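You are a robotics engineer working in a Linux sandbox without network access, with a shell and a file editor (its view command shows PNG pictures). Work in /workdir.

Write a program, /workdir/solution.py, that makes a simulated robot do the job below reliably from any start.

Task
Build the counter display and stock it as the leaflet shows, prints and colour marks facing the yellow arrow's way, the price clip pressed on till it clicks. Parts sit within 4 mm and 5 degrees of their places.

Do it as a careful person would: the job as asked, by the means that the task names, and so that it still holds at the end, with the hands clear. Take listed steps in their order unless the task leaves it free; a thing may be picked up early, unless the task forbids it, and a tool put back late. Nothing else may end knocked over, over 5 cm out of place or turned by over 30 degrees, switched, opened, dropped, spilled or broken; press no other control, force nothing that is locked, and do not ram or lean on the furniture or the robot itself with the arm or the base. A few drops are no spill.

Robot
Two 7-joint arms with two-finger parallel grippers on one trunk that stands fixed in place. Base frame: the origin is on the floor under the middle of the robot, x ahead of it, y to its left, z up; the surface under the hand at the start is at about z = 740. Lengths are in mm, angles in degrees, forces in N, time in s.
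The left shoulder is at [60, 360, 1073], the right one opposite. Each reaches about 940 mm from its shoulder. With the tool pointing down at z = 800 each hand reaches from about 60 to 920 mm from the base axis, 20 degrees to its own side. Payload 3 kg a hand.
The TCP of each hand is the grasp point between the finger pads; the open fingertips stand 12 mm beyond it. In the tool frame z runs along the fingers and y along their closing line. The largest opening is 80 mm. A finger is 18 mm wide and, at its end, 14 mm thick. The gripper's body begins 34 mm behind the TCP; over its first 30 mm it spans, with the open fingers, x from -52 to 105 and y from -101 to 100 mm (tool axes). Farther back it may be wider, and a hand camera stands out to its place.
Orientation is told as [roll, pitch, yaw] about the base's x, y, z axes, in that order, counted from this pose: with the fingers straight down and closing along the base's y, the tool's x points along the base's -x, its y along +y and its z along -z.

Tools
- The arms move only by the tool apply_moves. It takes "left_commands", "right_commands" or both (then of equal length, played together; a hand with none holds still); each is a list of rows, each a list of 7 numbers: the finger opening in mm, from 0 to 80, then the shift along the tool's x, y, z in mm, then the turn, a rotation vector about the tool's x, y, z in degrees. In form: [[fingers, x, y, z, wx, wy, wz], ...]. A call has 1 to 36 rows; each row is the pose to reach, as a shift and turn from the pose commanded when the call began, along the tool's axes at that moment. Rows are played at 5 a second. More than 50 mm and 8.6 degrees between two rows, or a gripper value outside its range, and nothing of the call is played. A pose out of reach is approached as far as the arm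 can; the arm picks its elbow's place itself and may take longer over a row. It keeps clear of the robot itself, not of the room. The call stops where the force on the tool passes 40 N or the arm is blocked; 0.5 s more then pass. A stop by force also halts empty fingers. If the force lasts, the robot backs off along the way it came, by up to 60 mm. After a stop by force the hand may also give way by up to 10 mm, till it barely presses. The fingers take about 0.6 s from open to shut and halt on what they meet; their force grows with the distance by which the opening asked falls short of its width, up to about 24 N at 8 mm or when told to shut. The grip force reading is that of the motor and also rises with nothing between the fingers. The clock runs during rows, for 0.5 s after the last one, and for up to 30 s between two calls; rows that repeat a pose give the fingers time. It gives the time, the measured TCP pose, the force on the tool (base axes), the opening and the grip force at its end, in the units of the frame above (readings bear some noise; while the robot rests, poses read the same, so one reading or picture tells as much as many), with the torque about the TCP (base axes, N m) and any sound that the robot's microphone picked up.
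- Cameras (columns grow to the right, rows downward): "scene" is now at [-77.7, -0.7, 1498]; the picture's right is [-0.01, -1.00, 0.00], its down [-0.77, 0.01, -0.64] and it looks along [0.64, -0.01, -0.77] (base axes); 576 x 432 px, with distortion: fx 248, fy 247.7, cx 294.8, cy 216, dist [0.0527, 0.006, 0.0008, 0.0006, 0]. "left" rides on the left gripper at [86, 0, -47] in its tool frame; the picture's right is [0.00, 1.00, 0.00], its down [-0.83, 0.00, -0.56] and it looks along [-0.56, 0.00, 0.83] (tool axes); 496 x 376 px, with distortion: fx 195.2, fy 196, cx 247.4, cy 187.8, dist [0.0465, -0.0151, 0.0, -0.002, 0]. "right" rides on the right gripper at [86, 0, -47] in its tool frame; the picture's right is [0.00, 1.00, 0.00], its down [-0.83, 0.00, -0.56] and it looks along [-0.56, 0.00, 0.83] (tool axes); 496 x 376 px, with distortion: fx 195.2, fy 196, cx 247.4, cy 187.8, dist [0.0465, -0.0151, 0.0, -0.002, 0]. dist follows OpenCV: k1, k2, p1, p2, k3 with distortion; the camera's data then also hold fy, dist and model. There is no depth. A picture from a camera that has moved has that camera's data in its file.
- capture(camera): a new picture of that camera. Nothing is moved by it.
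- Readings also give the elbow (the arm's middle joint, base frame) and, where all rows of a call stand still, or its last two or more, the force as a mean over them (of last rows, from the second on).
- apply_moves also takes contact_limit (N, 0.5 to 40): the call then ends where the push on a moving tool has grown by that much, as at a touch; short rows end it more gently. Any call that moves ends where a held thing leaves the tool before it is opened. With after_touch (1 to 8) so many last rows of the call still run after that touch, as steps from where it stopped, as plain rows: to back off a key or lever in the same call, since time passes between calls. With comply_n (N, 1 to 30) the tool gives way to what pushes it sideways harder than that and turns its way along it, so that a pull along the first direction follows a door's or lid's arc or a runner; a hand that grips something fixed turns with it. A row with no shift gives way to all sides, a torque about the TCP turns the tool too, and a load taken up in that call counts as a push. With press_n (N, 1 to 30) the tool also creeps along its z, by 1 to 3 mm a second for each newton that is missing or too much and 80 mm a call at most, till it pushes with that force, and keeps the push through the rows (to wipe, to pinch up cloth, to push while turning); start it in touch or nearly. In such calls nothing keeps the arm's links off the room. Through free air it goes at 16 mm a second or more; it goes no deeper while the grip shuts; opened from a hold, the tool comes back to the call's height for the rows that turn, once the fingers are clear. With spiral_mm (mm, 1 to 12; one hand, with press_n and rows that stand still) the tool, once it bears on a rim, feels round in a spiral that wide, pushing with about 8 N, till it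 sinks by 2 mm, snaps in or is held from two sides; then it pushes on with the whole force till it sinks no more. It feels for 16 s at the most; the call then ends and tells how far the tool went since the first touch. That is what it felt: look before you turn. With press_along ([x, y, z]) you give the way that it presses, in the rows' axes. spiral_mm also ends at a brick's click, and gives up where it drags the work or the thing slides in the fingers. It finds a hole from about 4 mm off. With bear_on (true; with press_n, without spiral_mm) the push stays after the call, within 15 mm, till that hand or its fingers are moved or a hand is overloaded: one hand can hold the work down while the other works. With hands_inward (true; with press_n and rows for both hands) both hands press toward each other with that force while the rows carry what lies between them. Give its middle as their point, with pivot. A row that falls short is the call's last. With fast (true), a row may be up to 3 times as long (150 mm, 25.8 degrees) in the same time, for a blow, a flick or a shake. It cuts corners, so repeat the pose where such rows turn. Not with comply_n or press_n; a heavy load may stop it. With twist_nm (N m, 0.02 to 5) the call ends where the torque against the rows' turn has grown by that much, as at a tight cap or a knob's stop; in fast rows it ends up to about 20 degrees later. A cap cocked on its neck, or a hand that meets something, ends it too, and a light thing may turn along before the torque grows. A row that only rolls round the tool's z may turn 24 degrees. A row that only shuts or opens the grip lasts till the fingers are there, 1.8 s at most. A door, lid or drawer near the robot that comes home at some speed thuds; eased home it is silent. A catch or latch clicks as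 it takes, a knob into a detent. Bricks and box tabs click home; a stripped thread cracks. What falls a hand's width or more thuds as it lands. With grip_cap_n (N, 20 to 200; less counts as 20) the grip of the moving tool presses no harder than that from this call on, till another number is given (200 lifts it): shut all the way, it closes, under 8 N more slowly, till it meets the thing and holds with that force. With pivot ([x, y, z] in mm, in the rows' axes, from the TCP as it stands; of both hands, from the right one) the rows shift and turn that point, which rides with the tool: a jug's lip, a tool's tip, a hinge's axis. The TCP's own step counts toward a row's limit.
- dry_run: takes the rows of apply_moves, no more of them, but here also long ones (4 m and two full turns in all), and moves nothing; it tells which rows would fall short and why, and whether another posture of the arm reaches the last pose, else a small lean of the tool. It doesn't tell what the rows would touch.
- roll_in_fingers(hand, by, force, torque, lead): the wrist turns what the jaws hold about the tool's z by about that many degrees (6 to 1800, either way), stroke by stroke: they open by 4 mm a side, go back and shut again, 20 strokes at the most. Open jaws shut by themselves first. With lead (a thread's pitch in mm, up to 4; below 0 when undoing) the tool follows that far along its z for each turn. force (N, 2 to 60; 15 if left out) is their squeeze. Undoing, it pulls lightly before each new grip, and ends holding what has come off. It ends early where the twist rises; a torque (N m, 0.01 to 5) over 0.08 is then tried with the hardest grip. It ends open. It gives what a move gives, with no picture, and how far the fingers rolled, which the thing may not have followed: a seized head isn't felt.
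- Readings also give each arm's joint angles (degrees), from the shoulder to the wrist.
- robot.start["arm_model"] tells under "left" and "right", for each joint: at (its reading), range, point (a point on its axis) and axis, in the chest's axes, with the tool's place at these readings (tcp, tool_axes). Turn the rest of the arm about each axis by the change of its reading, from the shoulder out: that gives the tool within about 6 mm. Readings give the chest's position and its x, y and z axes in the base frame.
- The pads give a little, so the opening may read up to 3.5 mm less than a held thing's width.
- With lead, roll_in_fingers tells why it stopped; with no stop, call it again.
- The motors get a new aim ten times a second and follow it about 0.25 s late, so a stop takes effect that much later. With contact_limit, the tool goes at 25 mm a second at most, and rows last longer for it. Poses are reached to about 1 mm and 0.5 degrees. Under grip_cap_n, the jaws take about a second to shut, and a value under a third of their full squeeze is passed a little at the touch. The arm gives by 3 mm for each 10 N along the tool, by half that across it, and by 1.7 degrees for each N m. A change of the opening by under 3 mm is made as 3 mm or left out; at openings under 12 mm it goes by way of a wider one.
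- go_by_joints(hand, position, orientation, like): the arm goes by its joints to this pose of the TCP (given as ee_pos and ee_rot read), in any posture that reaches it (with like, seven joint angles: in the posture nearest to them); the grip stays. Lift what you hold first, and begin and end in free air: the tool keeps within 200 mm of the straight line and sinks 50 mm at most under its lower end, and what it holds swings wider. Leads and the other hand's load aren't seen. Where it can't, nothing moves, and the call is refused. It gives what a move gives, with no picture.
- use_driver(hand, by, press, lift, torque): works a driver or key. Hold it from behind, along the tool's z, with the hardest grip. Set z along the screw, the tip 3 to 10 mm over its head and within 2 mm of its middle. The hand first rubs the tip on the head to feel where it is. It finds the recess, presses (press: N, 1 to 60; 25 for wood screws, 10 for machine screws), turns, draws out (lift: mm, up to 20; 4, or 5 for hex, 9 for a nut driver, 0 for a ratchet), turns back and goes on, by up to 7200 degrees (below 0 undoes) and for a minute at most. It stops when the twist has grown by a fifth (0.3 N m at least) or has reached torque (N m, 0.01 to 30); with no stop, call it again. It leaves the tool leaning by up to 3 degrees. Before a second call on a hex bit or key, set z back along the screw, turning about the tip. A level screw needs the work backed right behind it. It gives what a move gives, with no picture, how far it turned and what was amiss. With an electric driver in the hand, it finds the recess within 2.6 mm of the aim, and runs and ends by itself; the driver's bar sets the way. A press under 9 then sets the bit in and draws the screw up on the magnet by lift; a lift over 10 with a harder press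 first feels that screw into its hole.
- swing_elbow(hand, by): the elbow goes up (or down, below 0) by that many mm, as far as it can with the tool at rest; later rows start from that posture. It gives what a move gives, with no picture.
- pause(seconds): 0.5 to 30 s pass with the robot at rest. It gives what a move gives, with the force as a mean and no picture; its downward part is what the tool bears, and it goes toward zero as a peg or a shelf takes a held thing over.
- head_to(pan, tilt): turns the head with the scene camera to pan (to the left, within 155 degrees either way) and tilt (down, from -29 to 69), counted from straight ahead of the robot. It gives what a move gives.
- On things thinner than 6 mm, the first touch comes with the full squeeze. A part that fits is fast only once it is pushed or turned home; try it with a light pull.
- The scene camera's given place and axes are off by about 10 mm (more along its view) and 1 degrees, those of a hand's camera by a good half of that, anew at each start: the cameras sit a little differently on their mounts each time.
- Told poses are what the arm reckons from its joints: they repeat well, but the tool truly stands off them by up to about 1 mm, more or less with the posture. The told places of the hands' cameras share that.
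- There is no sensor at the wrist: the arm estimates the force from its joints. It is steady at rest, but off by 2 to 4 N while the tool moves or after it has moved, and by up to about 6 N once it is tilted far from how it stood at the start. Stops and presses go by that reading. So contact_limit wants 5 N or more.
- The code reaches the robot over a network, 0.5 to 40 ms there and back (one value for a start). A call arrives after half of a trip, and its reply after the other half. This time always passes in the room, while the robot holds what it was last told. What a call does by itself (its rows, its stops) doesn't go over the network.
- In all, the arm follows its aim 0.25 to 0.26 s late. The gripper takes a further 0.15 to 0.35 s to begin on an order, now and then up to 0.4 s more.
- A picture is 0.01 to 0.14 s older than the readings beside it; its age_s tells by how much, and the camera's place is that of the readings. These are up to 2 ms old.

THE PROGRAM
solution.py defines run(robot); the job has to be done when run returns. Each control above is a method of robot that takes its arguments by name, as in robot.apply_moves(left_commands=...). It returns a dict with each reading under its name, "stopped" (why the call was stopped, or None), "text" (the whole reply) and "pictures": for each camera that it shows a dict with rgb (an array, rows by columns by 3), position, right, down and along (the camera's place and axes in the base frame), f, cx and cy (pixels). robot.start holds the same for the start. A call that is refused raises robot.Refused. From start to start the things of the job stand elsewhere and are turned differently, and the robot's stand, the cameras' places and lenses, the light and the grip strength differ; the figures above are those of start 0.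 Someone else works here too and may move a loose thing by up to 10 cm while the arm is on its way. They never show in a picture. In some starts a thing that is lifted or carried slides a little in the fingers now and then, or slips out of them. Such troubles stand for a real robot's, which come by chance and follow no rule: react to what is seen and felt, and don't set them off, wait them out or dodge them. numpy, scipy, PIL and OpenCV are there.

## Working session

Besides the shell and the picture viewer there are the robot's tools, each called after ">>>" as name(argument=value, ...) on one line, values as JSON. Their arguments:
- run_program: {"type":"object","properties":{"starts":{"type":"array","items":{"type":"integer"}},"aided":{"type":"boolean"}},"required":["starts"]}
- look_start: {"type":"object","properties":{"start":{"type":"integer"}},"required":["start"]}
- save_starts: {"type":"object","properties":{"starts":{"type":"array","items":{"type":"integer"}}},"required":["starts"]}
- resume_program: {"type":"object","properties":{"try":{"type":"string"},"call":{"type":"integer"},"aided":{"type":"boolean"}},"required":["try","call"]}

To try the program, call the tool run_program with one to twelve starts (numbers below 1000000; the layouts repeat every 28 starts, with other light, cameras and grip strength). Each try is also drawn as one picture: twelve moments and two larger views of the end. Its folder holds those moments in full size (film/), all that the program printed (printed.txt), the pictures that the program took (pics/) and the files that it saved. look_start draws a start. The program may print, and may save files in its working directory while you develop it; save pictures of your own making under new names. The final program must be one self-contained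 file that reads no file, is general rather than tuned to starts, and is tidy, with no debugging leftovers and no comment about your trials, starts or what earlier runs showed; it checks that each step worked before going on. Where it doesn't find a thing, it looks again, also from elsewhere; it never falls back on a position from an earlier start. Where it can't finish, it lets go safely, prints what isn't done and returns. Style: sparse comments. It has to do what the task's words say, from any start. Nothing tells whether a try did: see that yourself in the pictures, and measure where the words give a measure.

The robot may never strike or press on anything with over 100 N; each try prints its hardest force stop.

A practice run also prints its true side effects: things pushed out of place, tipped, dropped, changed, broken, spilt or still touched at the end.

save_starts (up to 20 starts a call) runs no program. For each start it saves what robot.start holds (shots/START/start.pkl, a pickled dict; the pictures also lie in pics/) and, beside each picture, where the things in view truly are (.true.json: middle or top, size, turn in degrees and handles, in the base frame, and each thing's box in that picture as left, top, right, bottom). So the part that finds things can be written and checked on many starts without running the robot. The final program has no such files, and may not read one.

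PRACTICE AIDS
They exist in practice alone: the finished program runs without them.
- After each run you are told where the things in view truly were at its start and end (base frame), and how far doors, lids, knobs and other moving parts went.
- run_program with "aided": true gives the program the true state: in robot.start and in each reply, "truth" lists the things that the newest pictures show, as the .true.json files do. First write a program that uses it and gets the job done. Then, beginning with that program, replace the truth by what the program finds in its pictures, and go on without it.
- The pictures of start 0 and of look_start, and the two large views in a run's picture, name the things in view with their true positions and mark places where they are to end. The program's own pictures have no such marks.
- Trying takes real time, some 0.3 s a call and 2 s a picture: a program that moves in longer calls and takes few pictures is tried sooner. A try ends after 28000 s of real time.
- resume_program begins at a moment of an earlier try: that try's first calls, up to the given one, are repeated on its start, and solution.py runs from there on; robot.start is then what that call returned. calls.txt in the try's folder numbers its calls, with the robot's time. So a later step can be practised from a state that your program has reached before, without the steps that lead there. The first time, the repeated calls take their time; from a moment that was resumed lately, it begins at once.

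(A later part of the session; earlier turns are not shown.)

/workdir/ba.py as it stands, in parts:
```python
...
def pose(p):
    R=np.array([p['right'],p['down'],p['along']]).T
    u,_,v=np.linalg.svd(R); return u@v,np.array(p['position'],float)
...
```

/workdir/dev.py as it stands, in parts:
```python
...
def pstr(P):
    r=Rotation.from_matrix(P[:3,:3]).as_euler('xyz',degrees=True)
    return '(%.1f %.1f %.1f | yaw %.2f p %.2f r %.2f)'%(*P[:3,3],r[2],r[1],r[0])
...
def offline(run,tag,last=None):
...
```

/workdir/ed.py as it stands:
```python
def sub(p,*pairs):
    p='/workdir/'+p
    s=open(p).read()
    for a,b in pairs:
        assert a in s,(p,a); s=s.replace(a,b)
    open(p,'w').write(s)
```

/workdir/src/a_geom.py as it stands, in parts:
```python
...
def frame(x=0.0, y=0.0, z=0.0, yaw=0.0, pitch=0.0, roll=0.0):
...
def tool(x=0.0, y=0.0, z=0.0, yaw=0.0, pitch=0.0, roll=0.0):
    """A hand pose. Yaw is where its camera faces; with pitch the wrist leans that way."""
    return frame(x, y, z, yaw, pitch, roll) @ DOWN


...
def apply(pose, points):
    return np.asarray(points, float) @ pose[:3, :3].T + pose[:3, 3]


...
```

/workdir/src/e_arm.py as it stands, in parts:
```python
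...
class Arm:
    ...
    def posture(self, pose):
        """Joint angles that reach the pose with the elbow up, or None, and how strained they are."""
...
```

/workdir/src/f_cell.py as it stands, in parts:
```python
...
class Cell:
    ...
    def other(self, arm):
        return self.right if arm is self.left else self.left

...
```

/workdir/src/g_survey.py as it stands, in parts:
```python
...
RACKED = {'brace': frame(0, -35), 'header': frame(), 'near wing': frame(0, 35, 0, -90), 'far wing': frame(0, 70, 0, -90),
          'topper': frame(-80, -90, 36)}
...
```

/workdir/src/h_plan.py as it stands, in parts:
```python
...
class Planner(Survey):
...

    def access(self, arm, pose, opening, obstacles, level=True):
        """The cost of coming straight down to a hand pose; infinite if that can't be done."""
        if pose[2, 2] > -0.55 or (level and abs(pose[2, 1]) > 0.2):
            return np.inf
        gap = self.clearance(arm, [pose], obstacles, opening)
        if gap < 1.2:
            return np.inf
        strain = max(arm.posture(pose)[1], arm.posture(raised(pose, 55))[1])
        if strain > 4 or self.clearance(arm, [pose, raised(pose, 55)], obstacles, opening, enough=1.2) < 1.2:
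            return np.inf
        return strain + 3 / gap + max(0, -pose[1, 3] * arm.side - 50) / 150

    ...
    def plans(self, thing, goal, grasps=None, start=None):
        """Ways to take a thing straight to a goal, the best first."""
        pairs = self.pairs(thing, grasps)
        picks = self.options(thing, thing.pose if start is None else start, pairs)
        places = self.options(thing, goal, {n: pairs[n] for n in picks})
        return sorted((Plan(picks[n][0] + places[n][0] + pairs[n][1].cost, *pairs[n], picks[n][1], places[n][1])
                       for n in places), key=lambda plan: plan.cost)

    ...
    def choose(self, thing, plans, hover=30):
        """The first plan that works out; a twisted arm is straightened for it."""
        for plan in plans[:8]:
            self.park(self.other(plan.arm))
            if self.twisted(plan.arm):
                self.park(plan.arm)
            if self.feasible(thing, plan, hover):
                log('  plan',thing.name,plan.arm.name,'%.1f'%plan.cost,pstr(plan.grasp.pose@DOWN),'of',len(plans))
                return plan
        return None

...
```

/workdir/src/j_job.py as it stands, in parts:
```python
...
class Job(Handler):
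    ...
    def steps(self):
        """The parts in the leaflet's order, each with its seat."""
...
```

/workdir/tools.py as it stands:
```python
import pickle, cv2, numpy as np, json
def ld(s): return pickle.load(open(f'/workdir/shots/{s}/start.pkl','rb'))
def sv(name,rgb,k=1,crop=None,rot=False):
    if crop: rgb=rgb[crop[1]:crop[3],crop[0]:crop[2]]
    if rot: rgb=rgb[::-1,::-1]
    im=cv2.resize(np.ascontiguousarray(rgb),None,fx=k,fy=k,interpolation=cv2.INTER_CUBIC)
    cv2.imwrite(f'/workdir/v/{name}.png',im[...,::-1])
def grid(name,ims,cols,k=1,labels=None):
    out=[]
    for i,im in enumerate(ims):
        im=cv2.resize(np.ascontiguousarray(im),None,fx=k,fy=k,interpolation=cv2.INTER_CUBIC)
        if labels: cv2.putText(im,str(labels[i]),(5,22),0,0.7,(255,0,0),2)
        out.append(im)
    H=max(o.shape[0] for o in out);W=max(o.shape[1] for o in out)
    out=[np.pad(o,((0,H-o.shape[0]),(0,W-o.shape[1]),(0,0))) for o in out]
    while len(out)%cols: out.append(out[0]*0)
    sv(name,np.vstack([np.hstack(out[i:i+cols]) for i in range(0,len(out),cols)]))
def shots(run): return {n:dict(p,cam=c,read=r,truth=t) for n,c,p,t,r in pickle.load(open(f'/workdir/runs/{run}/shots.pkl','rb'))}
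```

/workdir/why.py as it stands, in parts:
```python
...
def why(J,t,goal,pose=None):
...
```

```bash
cd /workdir; cat devrun.py kin.py kk.sh why.py an.py lg.sh ed.py; sed -n 1,200p dev.py
```

```text
# ---- dev wrapper
import pickle as _pk, time as _tm
np.set_printoptions(precision=1,suppress=True,linewidth=200)
_LOG=open('log.txt','a')
def log(*a): print(*a,file=_LOG,flush=True)
def pstr(P):
    r=Rotation.from_matrix(P[:3,:3]).as_euler('xyz',degrees=True)
    return '(%.1f %.1f %.1f | %.1f %.1f %.1f)'%(*P[:3,3],r[2],r[1],r[0])
class Spy:
    def __init__(s,r): s.r=r; s.start=r.start; s.Refused=r.Refused; s.n=0; s.last=r.start; s.np=0
    def fill(s):
        s.start=dict(s.start,pictures={h:s.r.capture(camera=h)['pictures'][h] for h in('left','right')}); return s
    def __getattr__(s,name):
        f=getattr(s.r,name)
        def g(**kw):
            t=_tm.time(); o=f(**kw); s.n+=1
            if name=='capture':
                p=dict(o['pictures'][kw['camera']]); p['rgb']=np.array(p['rgb']); p['cam']=kw['camera']; p['truth']=o.get('truth')
                p['read']={k:v for k,v in s.last.items() if k not in('pictures','text','truth')}
                _pk.dump(p,open('p%03d.pkl'%s.np,'wb')); log('#%d capture %s -> p%03d'%(s.n,kw['camera'],s.np)); s.np+=1
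            elif name=='dry_run': log('#%d dry'%s.n,o['text'][:150].replace('\n',' '))
            else:
                s.last=o; h=kw.get('hand') or ('left' if 'left_commands' in kw else 'right')
                snd=[l for l in o['text'].split('\n') if l.startswith('heard')]
                log('#%d %s %s t%.0f n%d'%(s.n,name[:5],h[0],o['time'],len(kw.get(h+'_commands',[]))),o[h+'_ee_pos'],o[h+'_ee_rot'][::-1],'w',o[h+'_grip_width'],'F',o[h+'_wrist_force'],{k:v for k,v in kw.items() if 'commands' not in k and k not in('position','orientation','like')} or '',(o['stopped'] or '')[:STOPLEN],*snd)
            return o
        return g
STOPLEN=60
# kinematic dry simulation of the whole job from a saved state
from dev import *
import sys,traceback
class KRobot:
    class Refused(Exception): pass
    def way(s,kw):
        h='left' if 'left_commands' in kw else 'right'; a=getattr(s.J,h)
        return a,[a.aim@twist(r[1:]) for r in kw[h+'_commands']],kw[h+'_commands'][-1][0]
    def dry_run(s,**kw):
        a,P,_=s.way(kw); ob=blocks_of(s.J.body(s.J.other(a)))
        for p in a.steps([a.aim,*P],80,40):
            j,st=a.posture(p)
            if j is None or gap_between(blocks_of([a.forearm(j)]),ob)<-10: log('#dry short'); return {'text':'fall short'}
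        return {'text':''}
    def apply_moves(s,**kw):
        a,P,o=s.way(kw); s.n+=1; j=a.posture(P[-1])[0]
        if j is None: log('  NOTE unreachable',a.name,pstr(P[-1]@DOWN))
        else: a.joints=j
        a.settle(P[-1]); a.opening=o if o else (a.width if a.held else s.J.expect); return {'stopped':None}
    def swing_elbow(s,**k): return {'stopped':None}
    def go_by_joints(s,**k): return {'stopped':None}
class KJob(Job):
    def note(s,r): return r['stopped']
    def picture(s,a): return None
    def recheck(s,*a): pass
    def sight(s,*a): return 0
    def examine(s,t): t.sure=True
    def in_place(s,*a): return True
    def twisted(s,a): return False
    def press_home(s,a): return True
    def close_on(s,t,a,g): s.expect=g.width-.5; return Job.close_on(s,t,a,g)
    def lower(s,a,pose,slow,limit):
        d={5:7 if slow[0][1]==12 else 3.5,6:4,8:2 if len(slow)==2 else 0}[limit]; s.move(a,raised(pose,d)); return d
    def inspect(s): pass
def _fit(views,things,*a,**k): return {t:(1,100) for t in things}
class _V:
    told=np.eye(4)
def kin(run,tag=0,start=None,edit=None):
    import dev; dev.fit=_fit
    J=offline(run,tag); J.__class__=KJob; KJob.picture=lambda s,a:_V(); R=KRobot(); R.J=J; R.n=0; J.robot=R; LOG.clear(); t0=time.time(); out=[]
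    for a in J.arms: a.settle(a.aim); a.joints=a.posture(a.aim)[0] if a.posture(a.aim)[0] is not None else a.joints
    if edit: edit(J)
    for i,(t,seat) in enumerate(J.steps()):
        if i<(tag if start is None else start): continue
        k=len(LOG); err=''
        try: J.install(t,seat)
        except Exception as e:
            err='!!%s:%s(%s)'%(t.name,e,'<'.join(f.name for f in traceback.extract_tb(e.__traceback__)[:0:-1]))
            for a in J.arms:
                if a.held: a.release()
            J.put(t,seat.goal(),J.base,seat.play)
        L=LOG[k:]; pl=[l.split(' (')[0].split()[1:] for l in L if l.startswith('  plan')]
        out.append('+'.join(('H' if p[0]=='header' and t.name!='header' else '')+p[-2][0]+'%.0f'%float(p[-1]) for p in pl)+('?w' if any('no watcher' in l for l in L) else '')+('?u' if any('unreach' in l for l in L) else '')+err)
    print(run,' '.join(out),'%.0fs'%(time.time()-t0),flush=True); return J
if __name__=='__main__':
    for r in sys.argv[1:]: kin(r)
#!/bin/bash
cd /workdir; export OMP_NUM_THREADS=1; printf '%s\n' "$@" | xargs -P2 -n1 python kin.py 2>&1 | sed 's/there is no way to take the/NOWAY/g' | cut -c1-400
from dev import *
import sys
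def why(J,t,goal,pose=None):
    pairs=J.pairs(t); pose=t.pose if pose is None else pose; ob=J.obstacles(t)
    print(t.name,pstr(pose),'->',pstr(goal))
    for nm,P in(('pick',pose),('place',goal)):
        C=collections.defaultdict(list)
        for n,(a,g) in pairs.items():
            H=P@g.pose; k=(a.name[0],int(round(heading((g.pose@DOWN)[:,0]))))
            gap=J.clearance(a,[H,raised(H,55)],ob,g.opening)
            if H[2,2]>-.55: continue
            if gap<1.2:
                hb=blocks_of([a.hand(H,g.opening)]); C[k].append('x'+min((gap_between(hb,blocks_of([o])),o.name) for o in J.things+[WORKTOP] if o is not t)[1][:6]); continue
            s=max(a.posture(H)[1],a.posture(raised(H,55))[1]); C[k].append('ik' if s==np.inf else 'strain' if s>4 else 'OK')
        for k,v in C.items(): print(' ',nm,k,dict(collections.Counter(v)))
if __name__=='__main__':
    J=offline(sys.argv[1],sys.argv[2]); t,seat=list(J.steps())[int(sys.argv[3])]; why(J,t,seat.goal()); P=J.plans(t,seat.goal()); print([(p.arm.name[0],round(p.cost,1)) for p in P][:12])
# anomalies only
import sys,glob,re
for pre in sys.argv[1:]:
  for d in sorted(glob.glob(f'/workdir/runs/{pre}*')):
    try: L=open(d+'/log.txt').read().split('\n')
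    except: print(d,'no log'); continue
    print('#####',d.split('/')[-1]); step='survey'; ev=[]; t=0
    def flush():
        if ev: print(' ',step,'|','; '.join(ev)[:420])
    for l in L:
        m=re.search(r' t(\d+) n',l)
        if m: t=m.group(1)
        if l.startswith('== step'): flush(); ev=[]; step=l[8:].replace('call ','@'); continue
        if l.startswith(('FAIL','DONE')): ev.insert(0,l[:230]+' t'+str(t))
        elif 'MOVED' in l or 'no watcher' in l or 'set down' in l or 'NOTE' in l: ev.append(l.strip())
        elif 'lowered' in l:
            if float(l.split()[-1])>2.5: ev.append('left '+l.split()[-1])
        elif l.startswith('#') and 'dry' not in l[:12]:
            if 'heard' in l and 'snap' not in l: ev.append(l.split()[0]+' '+l[l.index('heard'):][:50])
            elif re.search(r'stopped|short|blocked',l) and not re.search(r"contact_limit': [568]\}",l): ev.append(l.split()[0]+' '+l[l.rindex(']')+1:].strip()[:70])
        elif l.startswith('  sight'):
            v=[float(x) for x in l[l.index('[')+1:l.index(']')].split()]; s=float(l[l.index(']'):].split('/')[0].split()[-1])
            if max(map(abs,v[:3]))>3 or max(map(abs,v[3:]))>3.5 or s<.35: ev.append('slid %s %.2f'%(' '.join('%.0f'%x for x in v),s))
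        elif l.startswith('  recheck'):
            v=[float(x) for x in l[l.index('[')+1:l.index(']')].split()]; s=float(l[:l.index('[')].split()[-1])
            if max(map(abs,v[:3]))>3 or s<.35: ev.append('rechk %s %.2f'%(' '.join('%.0f'%x for x in v),s))
        elif l.startswith('  sits'):
            v=[float(x) for x in l[l.index('[')+1:l.index(']')].split()]
            if max(v[:3])>2.5 or max(v[3:])>3.5: ev.append('sits %s'%(' '.join('%.0f'%x for x in v)))
    flush()
#!/bin/bash
f=$(ls -d runs/$1*)/log.txt
grep -v -E "^#[0-9]+ (dry every|capture)" $f | awk '/dry.*short/{n++; next} {if(n){print "  (" n " short dry runs)"; n=0}} !/^#/ || /stopped|heard|short|swing|go_by/' | sed -E "s/\{'contact_limit': ([0-9]+)\} stopped in (row [0-9]+).*/cl\1 STOP \2/; s/array//g; s/  +/ /g" | cut -c1-${2:-190}
def sub(p,*pairs):
    p='/workdir/'+p
    s=open(p).read()
    for a,b in pairs:
        assert a in s,(p,a); s=s.replace(a,b)
    open(p,'w').write(s)
import warnings; warnings.filterwarnings('ignore','Gimbal')
import glob, pickle, time, json
from tools import sv, grid, shots, ld
for f in sorted(glob.glob('/workdir/src/[a-y]_*.py')): exec(compile(open(f).read(),f,'exec'))
np.set_printoptions(precision=2,suppress=True,linewidth=170)
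T0=ConvexHull(rectangle(200,1000,-750,750))
def tpose(r,h): return frame(*r[h+'_ee_pos'],*r[h+'_ee_rot'][::-1])@DOWN
def mkview(p,mount=None,read=None,cam=None,table=None):
    r=read or p['read']; cam=cam or p['cam']
    hands=[Thing(h,hand_shape(round(r[h+'_grip_width'])),tpose(r,h)) for h in('left','right')]
    return View(p,cam,np.eye(4) if mount is None else mount,hands,table or T0)
def overlay(v,things,others=(),k=2,crop=None,flip=True):
    e=Edges(v,things,[o for o in others if o not in things],3,2.0)
    im=cv2.resize(np.clip(v.image,0,255).astype('u1'),None,fx=k,fy=k,interpolation=cv2.INTER_CUBIC)
    m=(e.strength*np.exp(-.5*(e.place/.8)**2)).max(1,initial=0)
    for p,q in zip(e.pixels,m): cv2.circle(im,tuple(int(round(c)) for c in (p+.5)*k-.5),0 if k<3 else 1,(0,255,0) if q>.3 else (255,0,0),-1)
    if crop is not None: im=im[int(crop[1]*k):int(crop[3]*k),int(crop[0]*k):int(crop[2]*k)]
    return im[::-1,::-1] if flip and v.camera!='scene' else im
def render(v,things):
    px=np.mgrid[0:v.size[1],0:v.size[0]].reshape(2,-1).T[:,::-1].astype(float)
    d,o,m,f=cast(v.pose[:3,3],v.rays(px),things+v.hands)
    return shade(m,f).reshape(v.size[1],v.size[0],3).astype('u1'),m.reshape(v.size[::-1]),f[:,2].reshape(v.size[::-1])
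def pstr(P):
    r=Rotation.from_matrix(P[:3,:3]).as_euler('xyz',degrees=True)
    return '(%.1f %.1f %.1f | yaw %.2f p %.2f r %.2f)'%(*P[:3,3],r[2],r[1],r[0])
def fitdims(builder,kw,things,views,others,iters=3,prior=1.5):
    """fit builder's keyword dims given poses"""
    kw=dict(kw); names=list(kw)
    for it in range(iters):
        sh=[builder(i,**kw) for i in range(len(things))]
        for t,s in zip(things,sh): t.shape=s
        sets=[Edges(v,things,[o for o in others if o not in things],4,2.5) for v in views]
        J=[]
        alt=[[builder(i,**dict(kw,**{n:kw[n]+ (.002 if abs(kw[n])<1 and kw[n]!=0 else .05)})) for i in range(len(things))] for n in names]
        for e in sets:
            j=np.zeros((len(e.owner),len(names)))
            for i,t in enumerate(things):
                r=e.owner==i
                for k in range(len(names)):
                    en=alt[k][i].ends[e.edge[r]]; P=en[:,0]+e.share[r,None]*(en[:,1]-en[:,0])
                    j[r,k]=((e.view.project(apply(t.pose,P))-e.pixels[r])*e.normal[r]).sum(1)/.05*prior
            J.append(j)
        st,m,inf=settle(np.vstack(J),np.vstack([e.strength for e in sets]),np.vstack([e.place for e in sets]),np.zeros(len(names)),np.zeros(len(names)),3)
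        for n,s in zip(names,st): kw[n]+=s*prior*(.04 if abs(kw[n])<1 and kw[n]!=0 else 1)
    for i,t in enumerate(things): t.shape=builder(i,**kw)
    print(things[0].name,', '.join('%s=%.2f(%.2f)'%(n,kw[n],s) for n,s in zip(names,np.sqrt(np.diag(np.linalg.inv(inf)))*prior)),'match %.2f'%m.mean())
    return kw
def defaults(f):
    import inspect
    return {k:p.default for k,p in inspect.signature(f).parameters.items() if p.default is not inspect._empty}
LOG=[]
def log(*a): LOG.append(' '.join(map(str,a)))
class Fake:
    class Refused(Exception): pass
    def __init__(s,st): s.start=st
    def dry_run(s,**k): return {'text':''}
def truth(s): return json.load(open(f'/workdir/shots/{s%28}/pics/000_scene.true.json'))['things']
def off(P,mid,T,name):
    c=[t for t in T if t['name']==name]; m=apply(P,mid)
    if not c: return None
    t=min(c,key=lambda t:np.linalg.norm(m-t['centre'])); return np.r_[m-t['centre'],wrap(heading(P[:,0])-t['yaw'])]
def pics(run): return [pickle.load(open(f,'rb')) for f in sorted(glob.glob(f'/workdir/runs/{run}/p[0-9]*.pkl'))]
def pic(run,i): return pickle.load(open(f'/workdir/runs/{run}/p{i:03d}.pkl','rb'))
def show(run,idx,cols=4,k=.7,name='a'): grid(name,[pic(run,i)['rgb'][::-1,::-1] for i in idx],cols,k,labels=list(idx))

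def offline(run,tag,last=None):
    run=glob.glob(f'/workdir/runs/{run}*')[0]
    st=pickle.load(open(f'{run}/state_{tag}.pkl','rb')); s0=ld(0)
    start={**s0,**st.get('last',{}),**(last or {})}
    J=Job(Fake(start))
    for n,p,h,pl,*su in st['things']: J.put(J.part[n],p,h and J.part[h],pl)
    for a,s in zip(J.arms,st['arms']): a.mount,a.camera,a.asked,a.aim,a.moves=s
    for a,(n,g,w) in zip(J.arms,st.get('held',[])): a.held,a.grip,a.width=n and J.part[n],g,w
    J.overviews=[]; J.table=st.get('table',J.table)
    for a,(im,p) in zip(J.arms,st['over']):
        v=View(s0['pictures'][a.name],a.name,np.eye(4),[],J.table); v.image,v.pose=im,p; J.overviews.append(v)
    return J
```

```bash
cd /workdir; for r in 026_start7 025_start9 026_start23 026_start10; do python why.py $r 0 0; python - <<E
from dev import *
J=offline('$r',0)
for n in('base','rack','tray','leaflet'): print('   ',n,pstr(J.part[n].pose))
E
done
```

```text
clip (443.9 315.6 778.5 | yaw -1.85 p 0.00 r 0.00) -> (243.2 79.1 779.0 | yaw -83.38 p 0.00 r 0.00)
  pick ('l', 0) {'xheader': 19, 'xrack': 4, 'xbrace': 4, 'xtopper': 6}
  pick ('l', 180) {'xheader': 25, 'xbrace': 8}
  pick ('r', 0) {'xheader': 19, 'xrack': 4, 'xbrace': 4, 'xtopper': 6}
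  pick ('r', 180) {'xheader': 25, 'xbrace': 8}
  place ('l', 0) {'OK': 17, 'xbase': 13, 'strain': 2, 'ik': 1}
  place ('l', 180) {'ik': 13, 'OK': 5, 'xbase': 11, 'strain': 2, 'xgreen ': 1, 'xtray': 1}
  place ('r', 0) {'OK': 20, 'xbase': 13}
  place ('r', 180) {'OK': 20, 'xbase': 11, 'xgreen ': 1, 'xtray': 1}
[]
    base (351.0 91.6 740.0 | yaw -83.38 p 0.00 r 0.00)
    rack (392.0 407.2 749.0 | yaw -1.85 p 0.00 r 0.00)
    tray (385.2 -209.1 749.0 | yaw -89.68 p 0.00 r 0.00)
    leaflet (590.3 -260.7 740.0 | yaw -93.98 p 0.00 r 0.00)
clip (416.3 251.3 778.5 | yaw -4.62 p 0.00 r 0.00) -> (447.0 -69.4 779.0 | yaw 12.95 p 0.00 r 0.00)
  pick ('l', 0) {'xheader': 19, 'xrack': 4, 'xbrace': 4, 'xtopper': 6}
  pick ('l', 180) {'xheader': 25, 'xbrace': 8}
  pick ('r', 0) {'xheader': 19, 'xrack': 4, 'xbrace': 4, 'xtopper': 6}
  pick ('r', 180) {'xheader': 25, 'xbrace': 8}
  place ('l', 0) {'OK': 20, 'xbase': 11, 'xtray': 1, 'xgreen ': 1}
  place ('l', 180) {'OK': 20, 'xbase': 10, 'xgreen ': 3}
  place ('r', 0) {'OK': 20, 'xbase': 11, 'xtray': 1, 'xgreen ': 1}
  place ('r', 180) {'OK': 20, 'xbase': 10, 'xgreen ': 3}
[]
    base (422.7 36.5 740.0 | yaw 12.95 p 0.00 r 0.00)
    rack (368.6 345.4 749.0 | yaw -4.58 p 0.00 r 0.00)
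    tray (394.7 -259.7 749.0 | yaw -90.11 p 0.00 r 0.00)
    leaflet (645.6 -336.3 740.0 | yaw -94.90 p 0.00 r 0.00)
clip (430.7 307.4 778.5 | yaw 3.10 p 0.00 r 0.00) -> (413.5 209.0 779.0 | yaw -168.89 p 0.00 r 0.00)
  pick ('l', 0) {'xheader': 19, 'xrack': 4, 'xbrace': 4, 'xtopper': 6}
  pick ('l', 180) {'xheader': 25, 'xbrace': 8}
  pick ('r', 0) {'xheader': 19, 'xrack': 4, 'xbrace': 4, 'xtopper': 6}
  pick ('r', 180) {'xheader': 25, 'xbrace': 8}
  place ('l', 0) {'OK': 20, 'xbase': 13}
  place ('l', 180) {'OK': 20, 'xbase': 13}
  place ('r', 0) {'OK': 20, 'xbase': 13}
  place ('r', 180) {'OK': 20, 'xbase': 13}
[]
    base (434.4 102.4 740.0 | yaw -168.89 p 0.00 r 0.00)
    rack (370.9 394.1 749.0 | yaw 3.08 p 0.00 r 0.00)
    tray (394.8 -202.1 749.0 | yaw -91.93 p 0.00 r 0.00)
    leaflet (647.7 -201.1 740.0 | yaw -82.23 p 0.00 r 0.00)
clip (292.7 272.0 745.4 | yaw 4.93 p 0.00 r 90.00) -> (291.9 139.8 779.0 | yaw -90.01 p 0.00 r 0.00)
  place ('l', 0) {'OK': 18, 'xbase': 13, 'ik': 2}
  place ('l', 180) {'strain': 5, 'OK': 11, 'ik': 4, 'xbase': 11, 'xgreen ': 1, 'xtray': 1}
  place ('r', 0) {'OK': 20, 'xbase': 13}
  place ('r', 180) {'OK': 20, 'xbase': 11, 'xgreen ': 1, 'xtray': 1}
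[]
    base (400.5 139.7 740.0 | yaw -90.01 p 0.00 r 0.00)
    rack (365.9 448.7 749.0 | yaw 9.88 p 0.00 r 0.00)
    tray (401.9 -149.6 749.0 | yaw -90.16 p 0.00 r 0.00)
    leaflet (637.1 -243.2 740.0 | yaw -97.97 p 0.00 r 0.00)
```

```bash
cd /workdir; cat x5.py; python - <<E
from dev import *
J=offline('026_start7',0); a=J.right
print(a.low,a.high,a.zero); print(a.points); print(a.axes); print(a.rest)
for x in (400,380,360,340,320,300,280):
    print(x,a.posture(tool(x,-400,780,0)),a.posture(tool(x,-400,860,0))[1],a.posture(tool(x,-400,780,0,15))[1],a.posture(tool(x,-400,780,0,30))[1])
E
```

```text
def run(robot):
    J=Job(Spy(robot)); out=[]
    for arm in J.arms: J.move(arm, at_height(arm.aim,1130))
    for park in ((430,570,1140),(330,640,1140)):
        for a in J.arms: J.move(a,tool(park[0],park[1]*a.side,park[2]))
        arm=J.right; J.move(arm,tool(450,-100,1100))
        for x,y,z,yaw in itertools.product(range(200,680,80),range(0,560,80),(790,900,1020),(0,90,180)):
            if park[0]==330 and (y<160 or x>520): continue
            P=tool(x,y,z,yaw); t=robot.dry_run(**J.rows(arm,arm.steps([arm.aim,tool(450,0,1050,yaw),at_height(P,1050),P],2000,70)))['text']; j,s=arm.posture(P)
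            out.append((park,x,y,z,yaw,t,s,j,J.left.joints))
        if park[0]==430:
          for x,y,z,yaw,p in itertools.product((200,240,280,320,360),(-100,-250,-400),(790,900),(0,90,180,-90),(0,)):
            P=tool(x,y,z,yaw,p); t=robot.dry_run(**J.rows(arm,arm.steps([arm.aim,tool(450,y,1000,yaw),at_height(P,z+60),P],2000,70)))['text']; j,s=arm.posture(P)
            out.append((None,x,y,z,yaw,t,s,j,J.left.joints))
    _pk.dump(out,open('reach.pkl','wb'))
[-164.  -99. -164.    6. -164.  -33. -209.] [164.  99. 164. 174. 164. 179. 119.] [  5.66  -9.64   5.42 129.82   1.03  59.77  10.51]
[[  59.9 -360.1 1073.1]
 [  59.9 -360.1 1073.1]
 [   7.2 -365.3 1384.6]
 [  87.  -349.6 1398.4]
 [ 453.9 -280.2 1276.4]
 [ 453.9 -280.2 1276.4]
 [ 540.5 -264.2 1169.4]]
[[ 0.    0.    1.  ]
 [-0.1   1.    0.  ]
 [-0.17 -0.02  0.99]
 [-0.19  0.98 -0.02]
 [ 0.85  0.16 -0.5 ]
 [-0.18  0.98 -0.  ]
 [ 0.   -0.   -1.  ]]
[[  -1.     0.     0.   540.5]
 [   0.     1.    -0.  -264.2]
 [  -0.    -0.    -1.  1069.4]
 [   0.     0.     0.     1. ]]
400 (array([ -6.69,  12.15,  -0.01, 164.12,  -0.  ,   3.75,  -6.69]), 1.4023280121332908) 1.7640693000125507 0.4998803108028232 0.15429859430098353
380 (array([ -7.11,  10.76,  -0.01, 167.39,  -0.  ,   1.88,  -7.1 ]), 2.0027734377649704) 2.5809398748575703 0.7345971510375985 0.23120810355500165
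360 (array([ -7.57,   9.51,  -0.01, 170.6 ,  -0.01,  -0.06,  -7.57]), 2.844454850075832) inf 1.0736797836350347 0.344258451192105
340 (None, inf) inf 1.560877719116117 0.5093894581612105
320 (array([-19.18,   9.49,  -6.77, 171.  , -63.99,  -1.23,  38.13]), 3.3319244183379) inf 2.2536737070262127 0.74890598182839
300 (None, inf) inf inf 1.0950495749415967
280 (None, inf) inf inf 1.5925431706371174
```

```bash
cd /workdir; f=$(ls runs/*/reach.pkl | tail -1); echo $f; python - <<E
from dev import *
out=pickle.load(open('$f','rb'))
D=collections.defaultdict(str)
for park,x,y,z,yaw,t,s,j,lj in out:
    if park and park[0]==430:
        c='M' if 'other arm' in t else 's' if 'short' in t else '.'
        if c=='.' and s>4: c='o'
        if c=='s' and s<4: c='S'
        D[x,y]+=c
print('y:',list(range(0,560,80)))
for x in range(200,680,80): print(x,' '.join(D[x,y] for y in range(0,560,80)))
E
```

```text
runs/027_start7/reach.pkl
y: [0, 80, 160, 240, 320, 400, 480]
200 ......... ......... ......... MM.MM.MM. MMMMMMMM. MMMMMMMM. sssssssss
280 ......... ......... ......... ......... ......... SSSSSSSSS sssssssss
360 ......... ......... ......... ......... ......... sssssssss sssssssss
440 ......... ......... ......... ......... ......... sssssssss sssssssss
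520 ......... ......... ......... ......... sssssssss sssssssss sssssssss
600 ......... ......... ......... sssSSSsss sssssssss sssssssss sssssssss
```

```bash
cd /workdir; python - <<'E'
from ed import sub
sub('src/h_plan.py',
("""        if pose[2, 2] > -0.55 or (level and abs(pose[2, 1]) > 0.2):
            return np.inf
""","""        spare = np.hypot(*(apply(pose, [0, 0, -150]) - self.other(arm).shoulder)[:2]) - 230
        if pose[2, 2] > -0.55 or abs(pose[2, 1]) > 0.2 or spare < 1:
            return np.inf
"""),
("def access(self, arm, pose, opening, obstacles, level=True):","def access(self, arm, pose, opening, obstacles):"),
("return strain + 3 / gap + max(0, -pose[1, 3] * arm.side - 50) / 150","return strain + 3 / gap + (40 / spare) ** 2 + max(0, -pose[1, 3] * arm.side - 50) / 150"),
("""        for plan in plans[:8]:
            self.park(self.other(plan.arm))
""","""        own = [[plan for plan in plans if plan.arm is arm] for arm in sorted(self.arms, key=lambda arm: plans and arm is not plans[0].arm)]
        for plan in own[0][:4] + own[1][:4] + own[0][4:16:2] + own[1][4:16:2]:
            self.park(self.other(plan.arm))
"""))
sub('kin.py',("if j is None or gap_between","if j is None or np.hypot(*(p[:2,3]-s.J.other(a).shoulder[:2]))<215 or np.hypot(*(p[:2,3]-a.shoulder[:2]))>785 or gap_between"))
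E
./kk.sh 026_start7 025_start9 026_start23 026_start10
```

```text
025_start9 !!clip:NOWAY clip(fetch<install) l4 l1 Hl8+l4 r2 r1 r23+r1 r3 l2 l2 r4 r2 l2 l4+r2 l5 r7+r2 l3 l3 45s
026_start7 !!clip:NOWAY clip(fetch<install) l2 l0 Hl7+l5 l4 r5+r1 r23+r1 r2 l1 l2 r5 r3 !!yellow serum:'_V' object has no attribute 'pose'(__init__<look_for<fetch<install) l5+r3 l4 r7+r3?u l3 !!topper:NOWAY topper(fetch<install) 48s
026_start23 !!clip:NOWAY clip(fetch<install) l2 l1 Hl8+l4 r2 r1 l2 r5 r1 l2 l3 r2 r2 l10 l3 r4 l4 l3 41s
026_start10 r12+l6 l1 l1 Hl8+l5 r2 r1 r23+r2 r2 r1 l1 l3 r2 l1 l4+r3 r4 r8+r2 l3 !!topper:NOWAY topper(fetch<install) 79s
```

```bash
cd /workdir; cat > t21.py <<'E'
from why import *
for r in sys.argv[1:]:
    J=offline(r,0); t,seat=list(J.steps())[0]
    home=J.rack.pose@RACKED['header']
    for x in(-100,-120,-135):
        J.header.pose=home@frame(x); print('x',x); why(J,t,seat.goal()); print([(p.arm.name[0],round(p.cost,1)) for p in J.plans(t,seat.goal())][:8])
        J.header.pose=home; print('  header',[(p.arm.name[0],round(p.cost,1),int(p.grasp.pose[0,3])) for p in J.plans(J.header,home@frame(x))][:8])
E
python t21.py 025_start9 2>&1 | grep -v place
```

```text
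x -100
clip (416.3 251.3 778.5 | yaw -4.62 p 0.00 r 0.00) -> (447.0 -69.4 779.0 | yaw 12.95 p 0.00 r 0.00)
  pick ('l', 0) {'OK': 3, 'xbrace': 14, 'xtopper': 8, 'xrack': 4, 'xheader': 4}
  pick ('l', 180) {'OK': 3, 'xheader': 12, 'xbrace': 18}
  pick ('r', 0) {'OK': 3, 'xbrace': 14, 'xtopper': 8, 'xrack': 4, 'xheader': 4}
  pick ('r', 180) {'OK': 3, 'xheader': 12, 'xbrace': 18}
[('l', np.float64(2.1)), ('l', np.float64(2.1)), ('r', np.float64(2.5)), ('r', np.float64(2.5)), ('l', np.float64(3.7)), ('l', np.float64(3.8)), ('r', np.float64(4.3)), ('r', np.float64(4.3))]
  header []
x -120
clip (416.3 251.3 778.5 | yaw -4.62 p 0.00 r 0.00) -> (447.0 -69.4 779.0 | yaw 12.95 p 0.00 r 0.00)
  pick ('l', 0) {'OK': 4, 'xbrace': 16, 'xtopper': 8, 'xrack': 4, 'xheader': 1}
  pick ('l', 180) {'OK': 4, 'xbrace': 23, 'xheader': 6}
  pick ('r', 0) {'OK': 4, 'xbrace': 16, 'xtopper': 8, 'xrack': 4, 'xheader': 1}
  pick ('r', 180) {'OK': 4, 'xbrace': 23, 'xheader': 6}
[('l', np.float64(1.9)), ('l', np.float64(2.0)), ('r', np.float64(2.4)), ('r', np.float64(2.4)), ('l', np.float64(3.7)), ('l', np.float64(3.8)), ('l', np.float64(4.2)), ('l', np.float64(4.2))]
  header []
x -135
clip (416.3 251.3 778.5 | yaw -4.62 p 0.00 r 0.00) -> (447.0 -69.4 779.0 | yaw 12.95 p 0.00 r 0.00)
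  pick ('l', 0) {'OK': 5, 'xbrace': 16, 'xtopper': 8, 'xrack': 4}
  pick ('l', 180) {'OK': 5, 'xbrace': 25, 'xheader': 3}
  pick ('r', 0) {'OK': 5, 'xbrace': 16, 'xtopper': 8, 'xrack': 4}
  pick ('r', 180) {'OK': 5, 'xbrace': 25, 'xheader': 3}
[('l', np.float64(1.9)), ('l', np.float64(2.0)), ('r', np.float64(2.4)), ('r', np.float64(2.4)), ('l', np.float64(3.7)), ('l', np.float64(3.8)), ('l', np.float64(4.2)), ('l', np.float64(4.2))]
  header []
```

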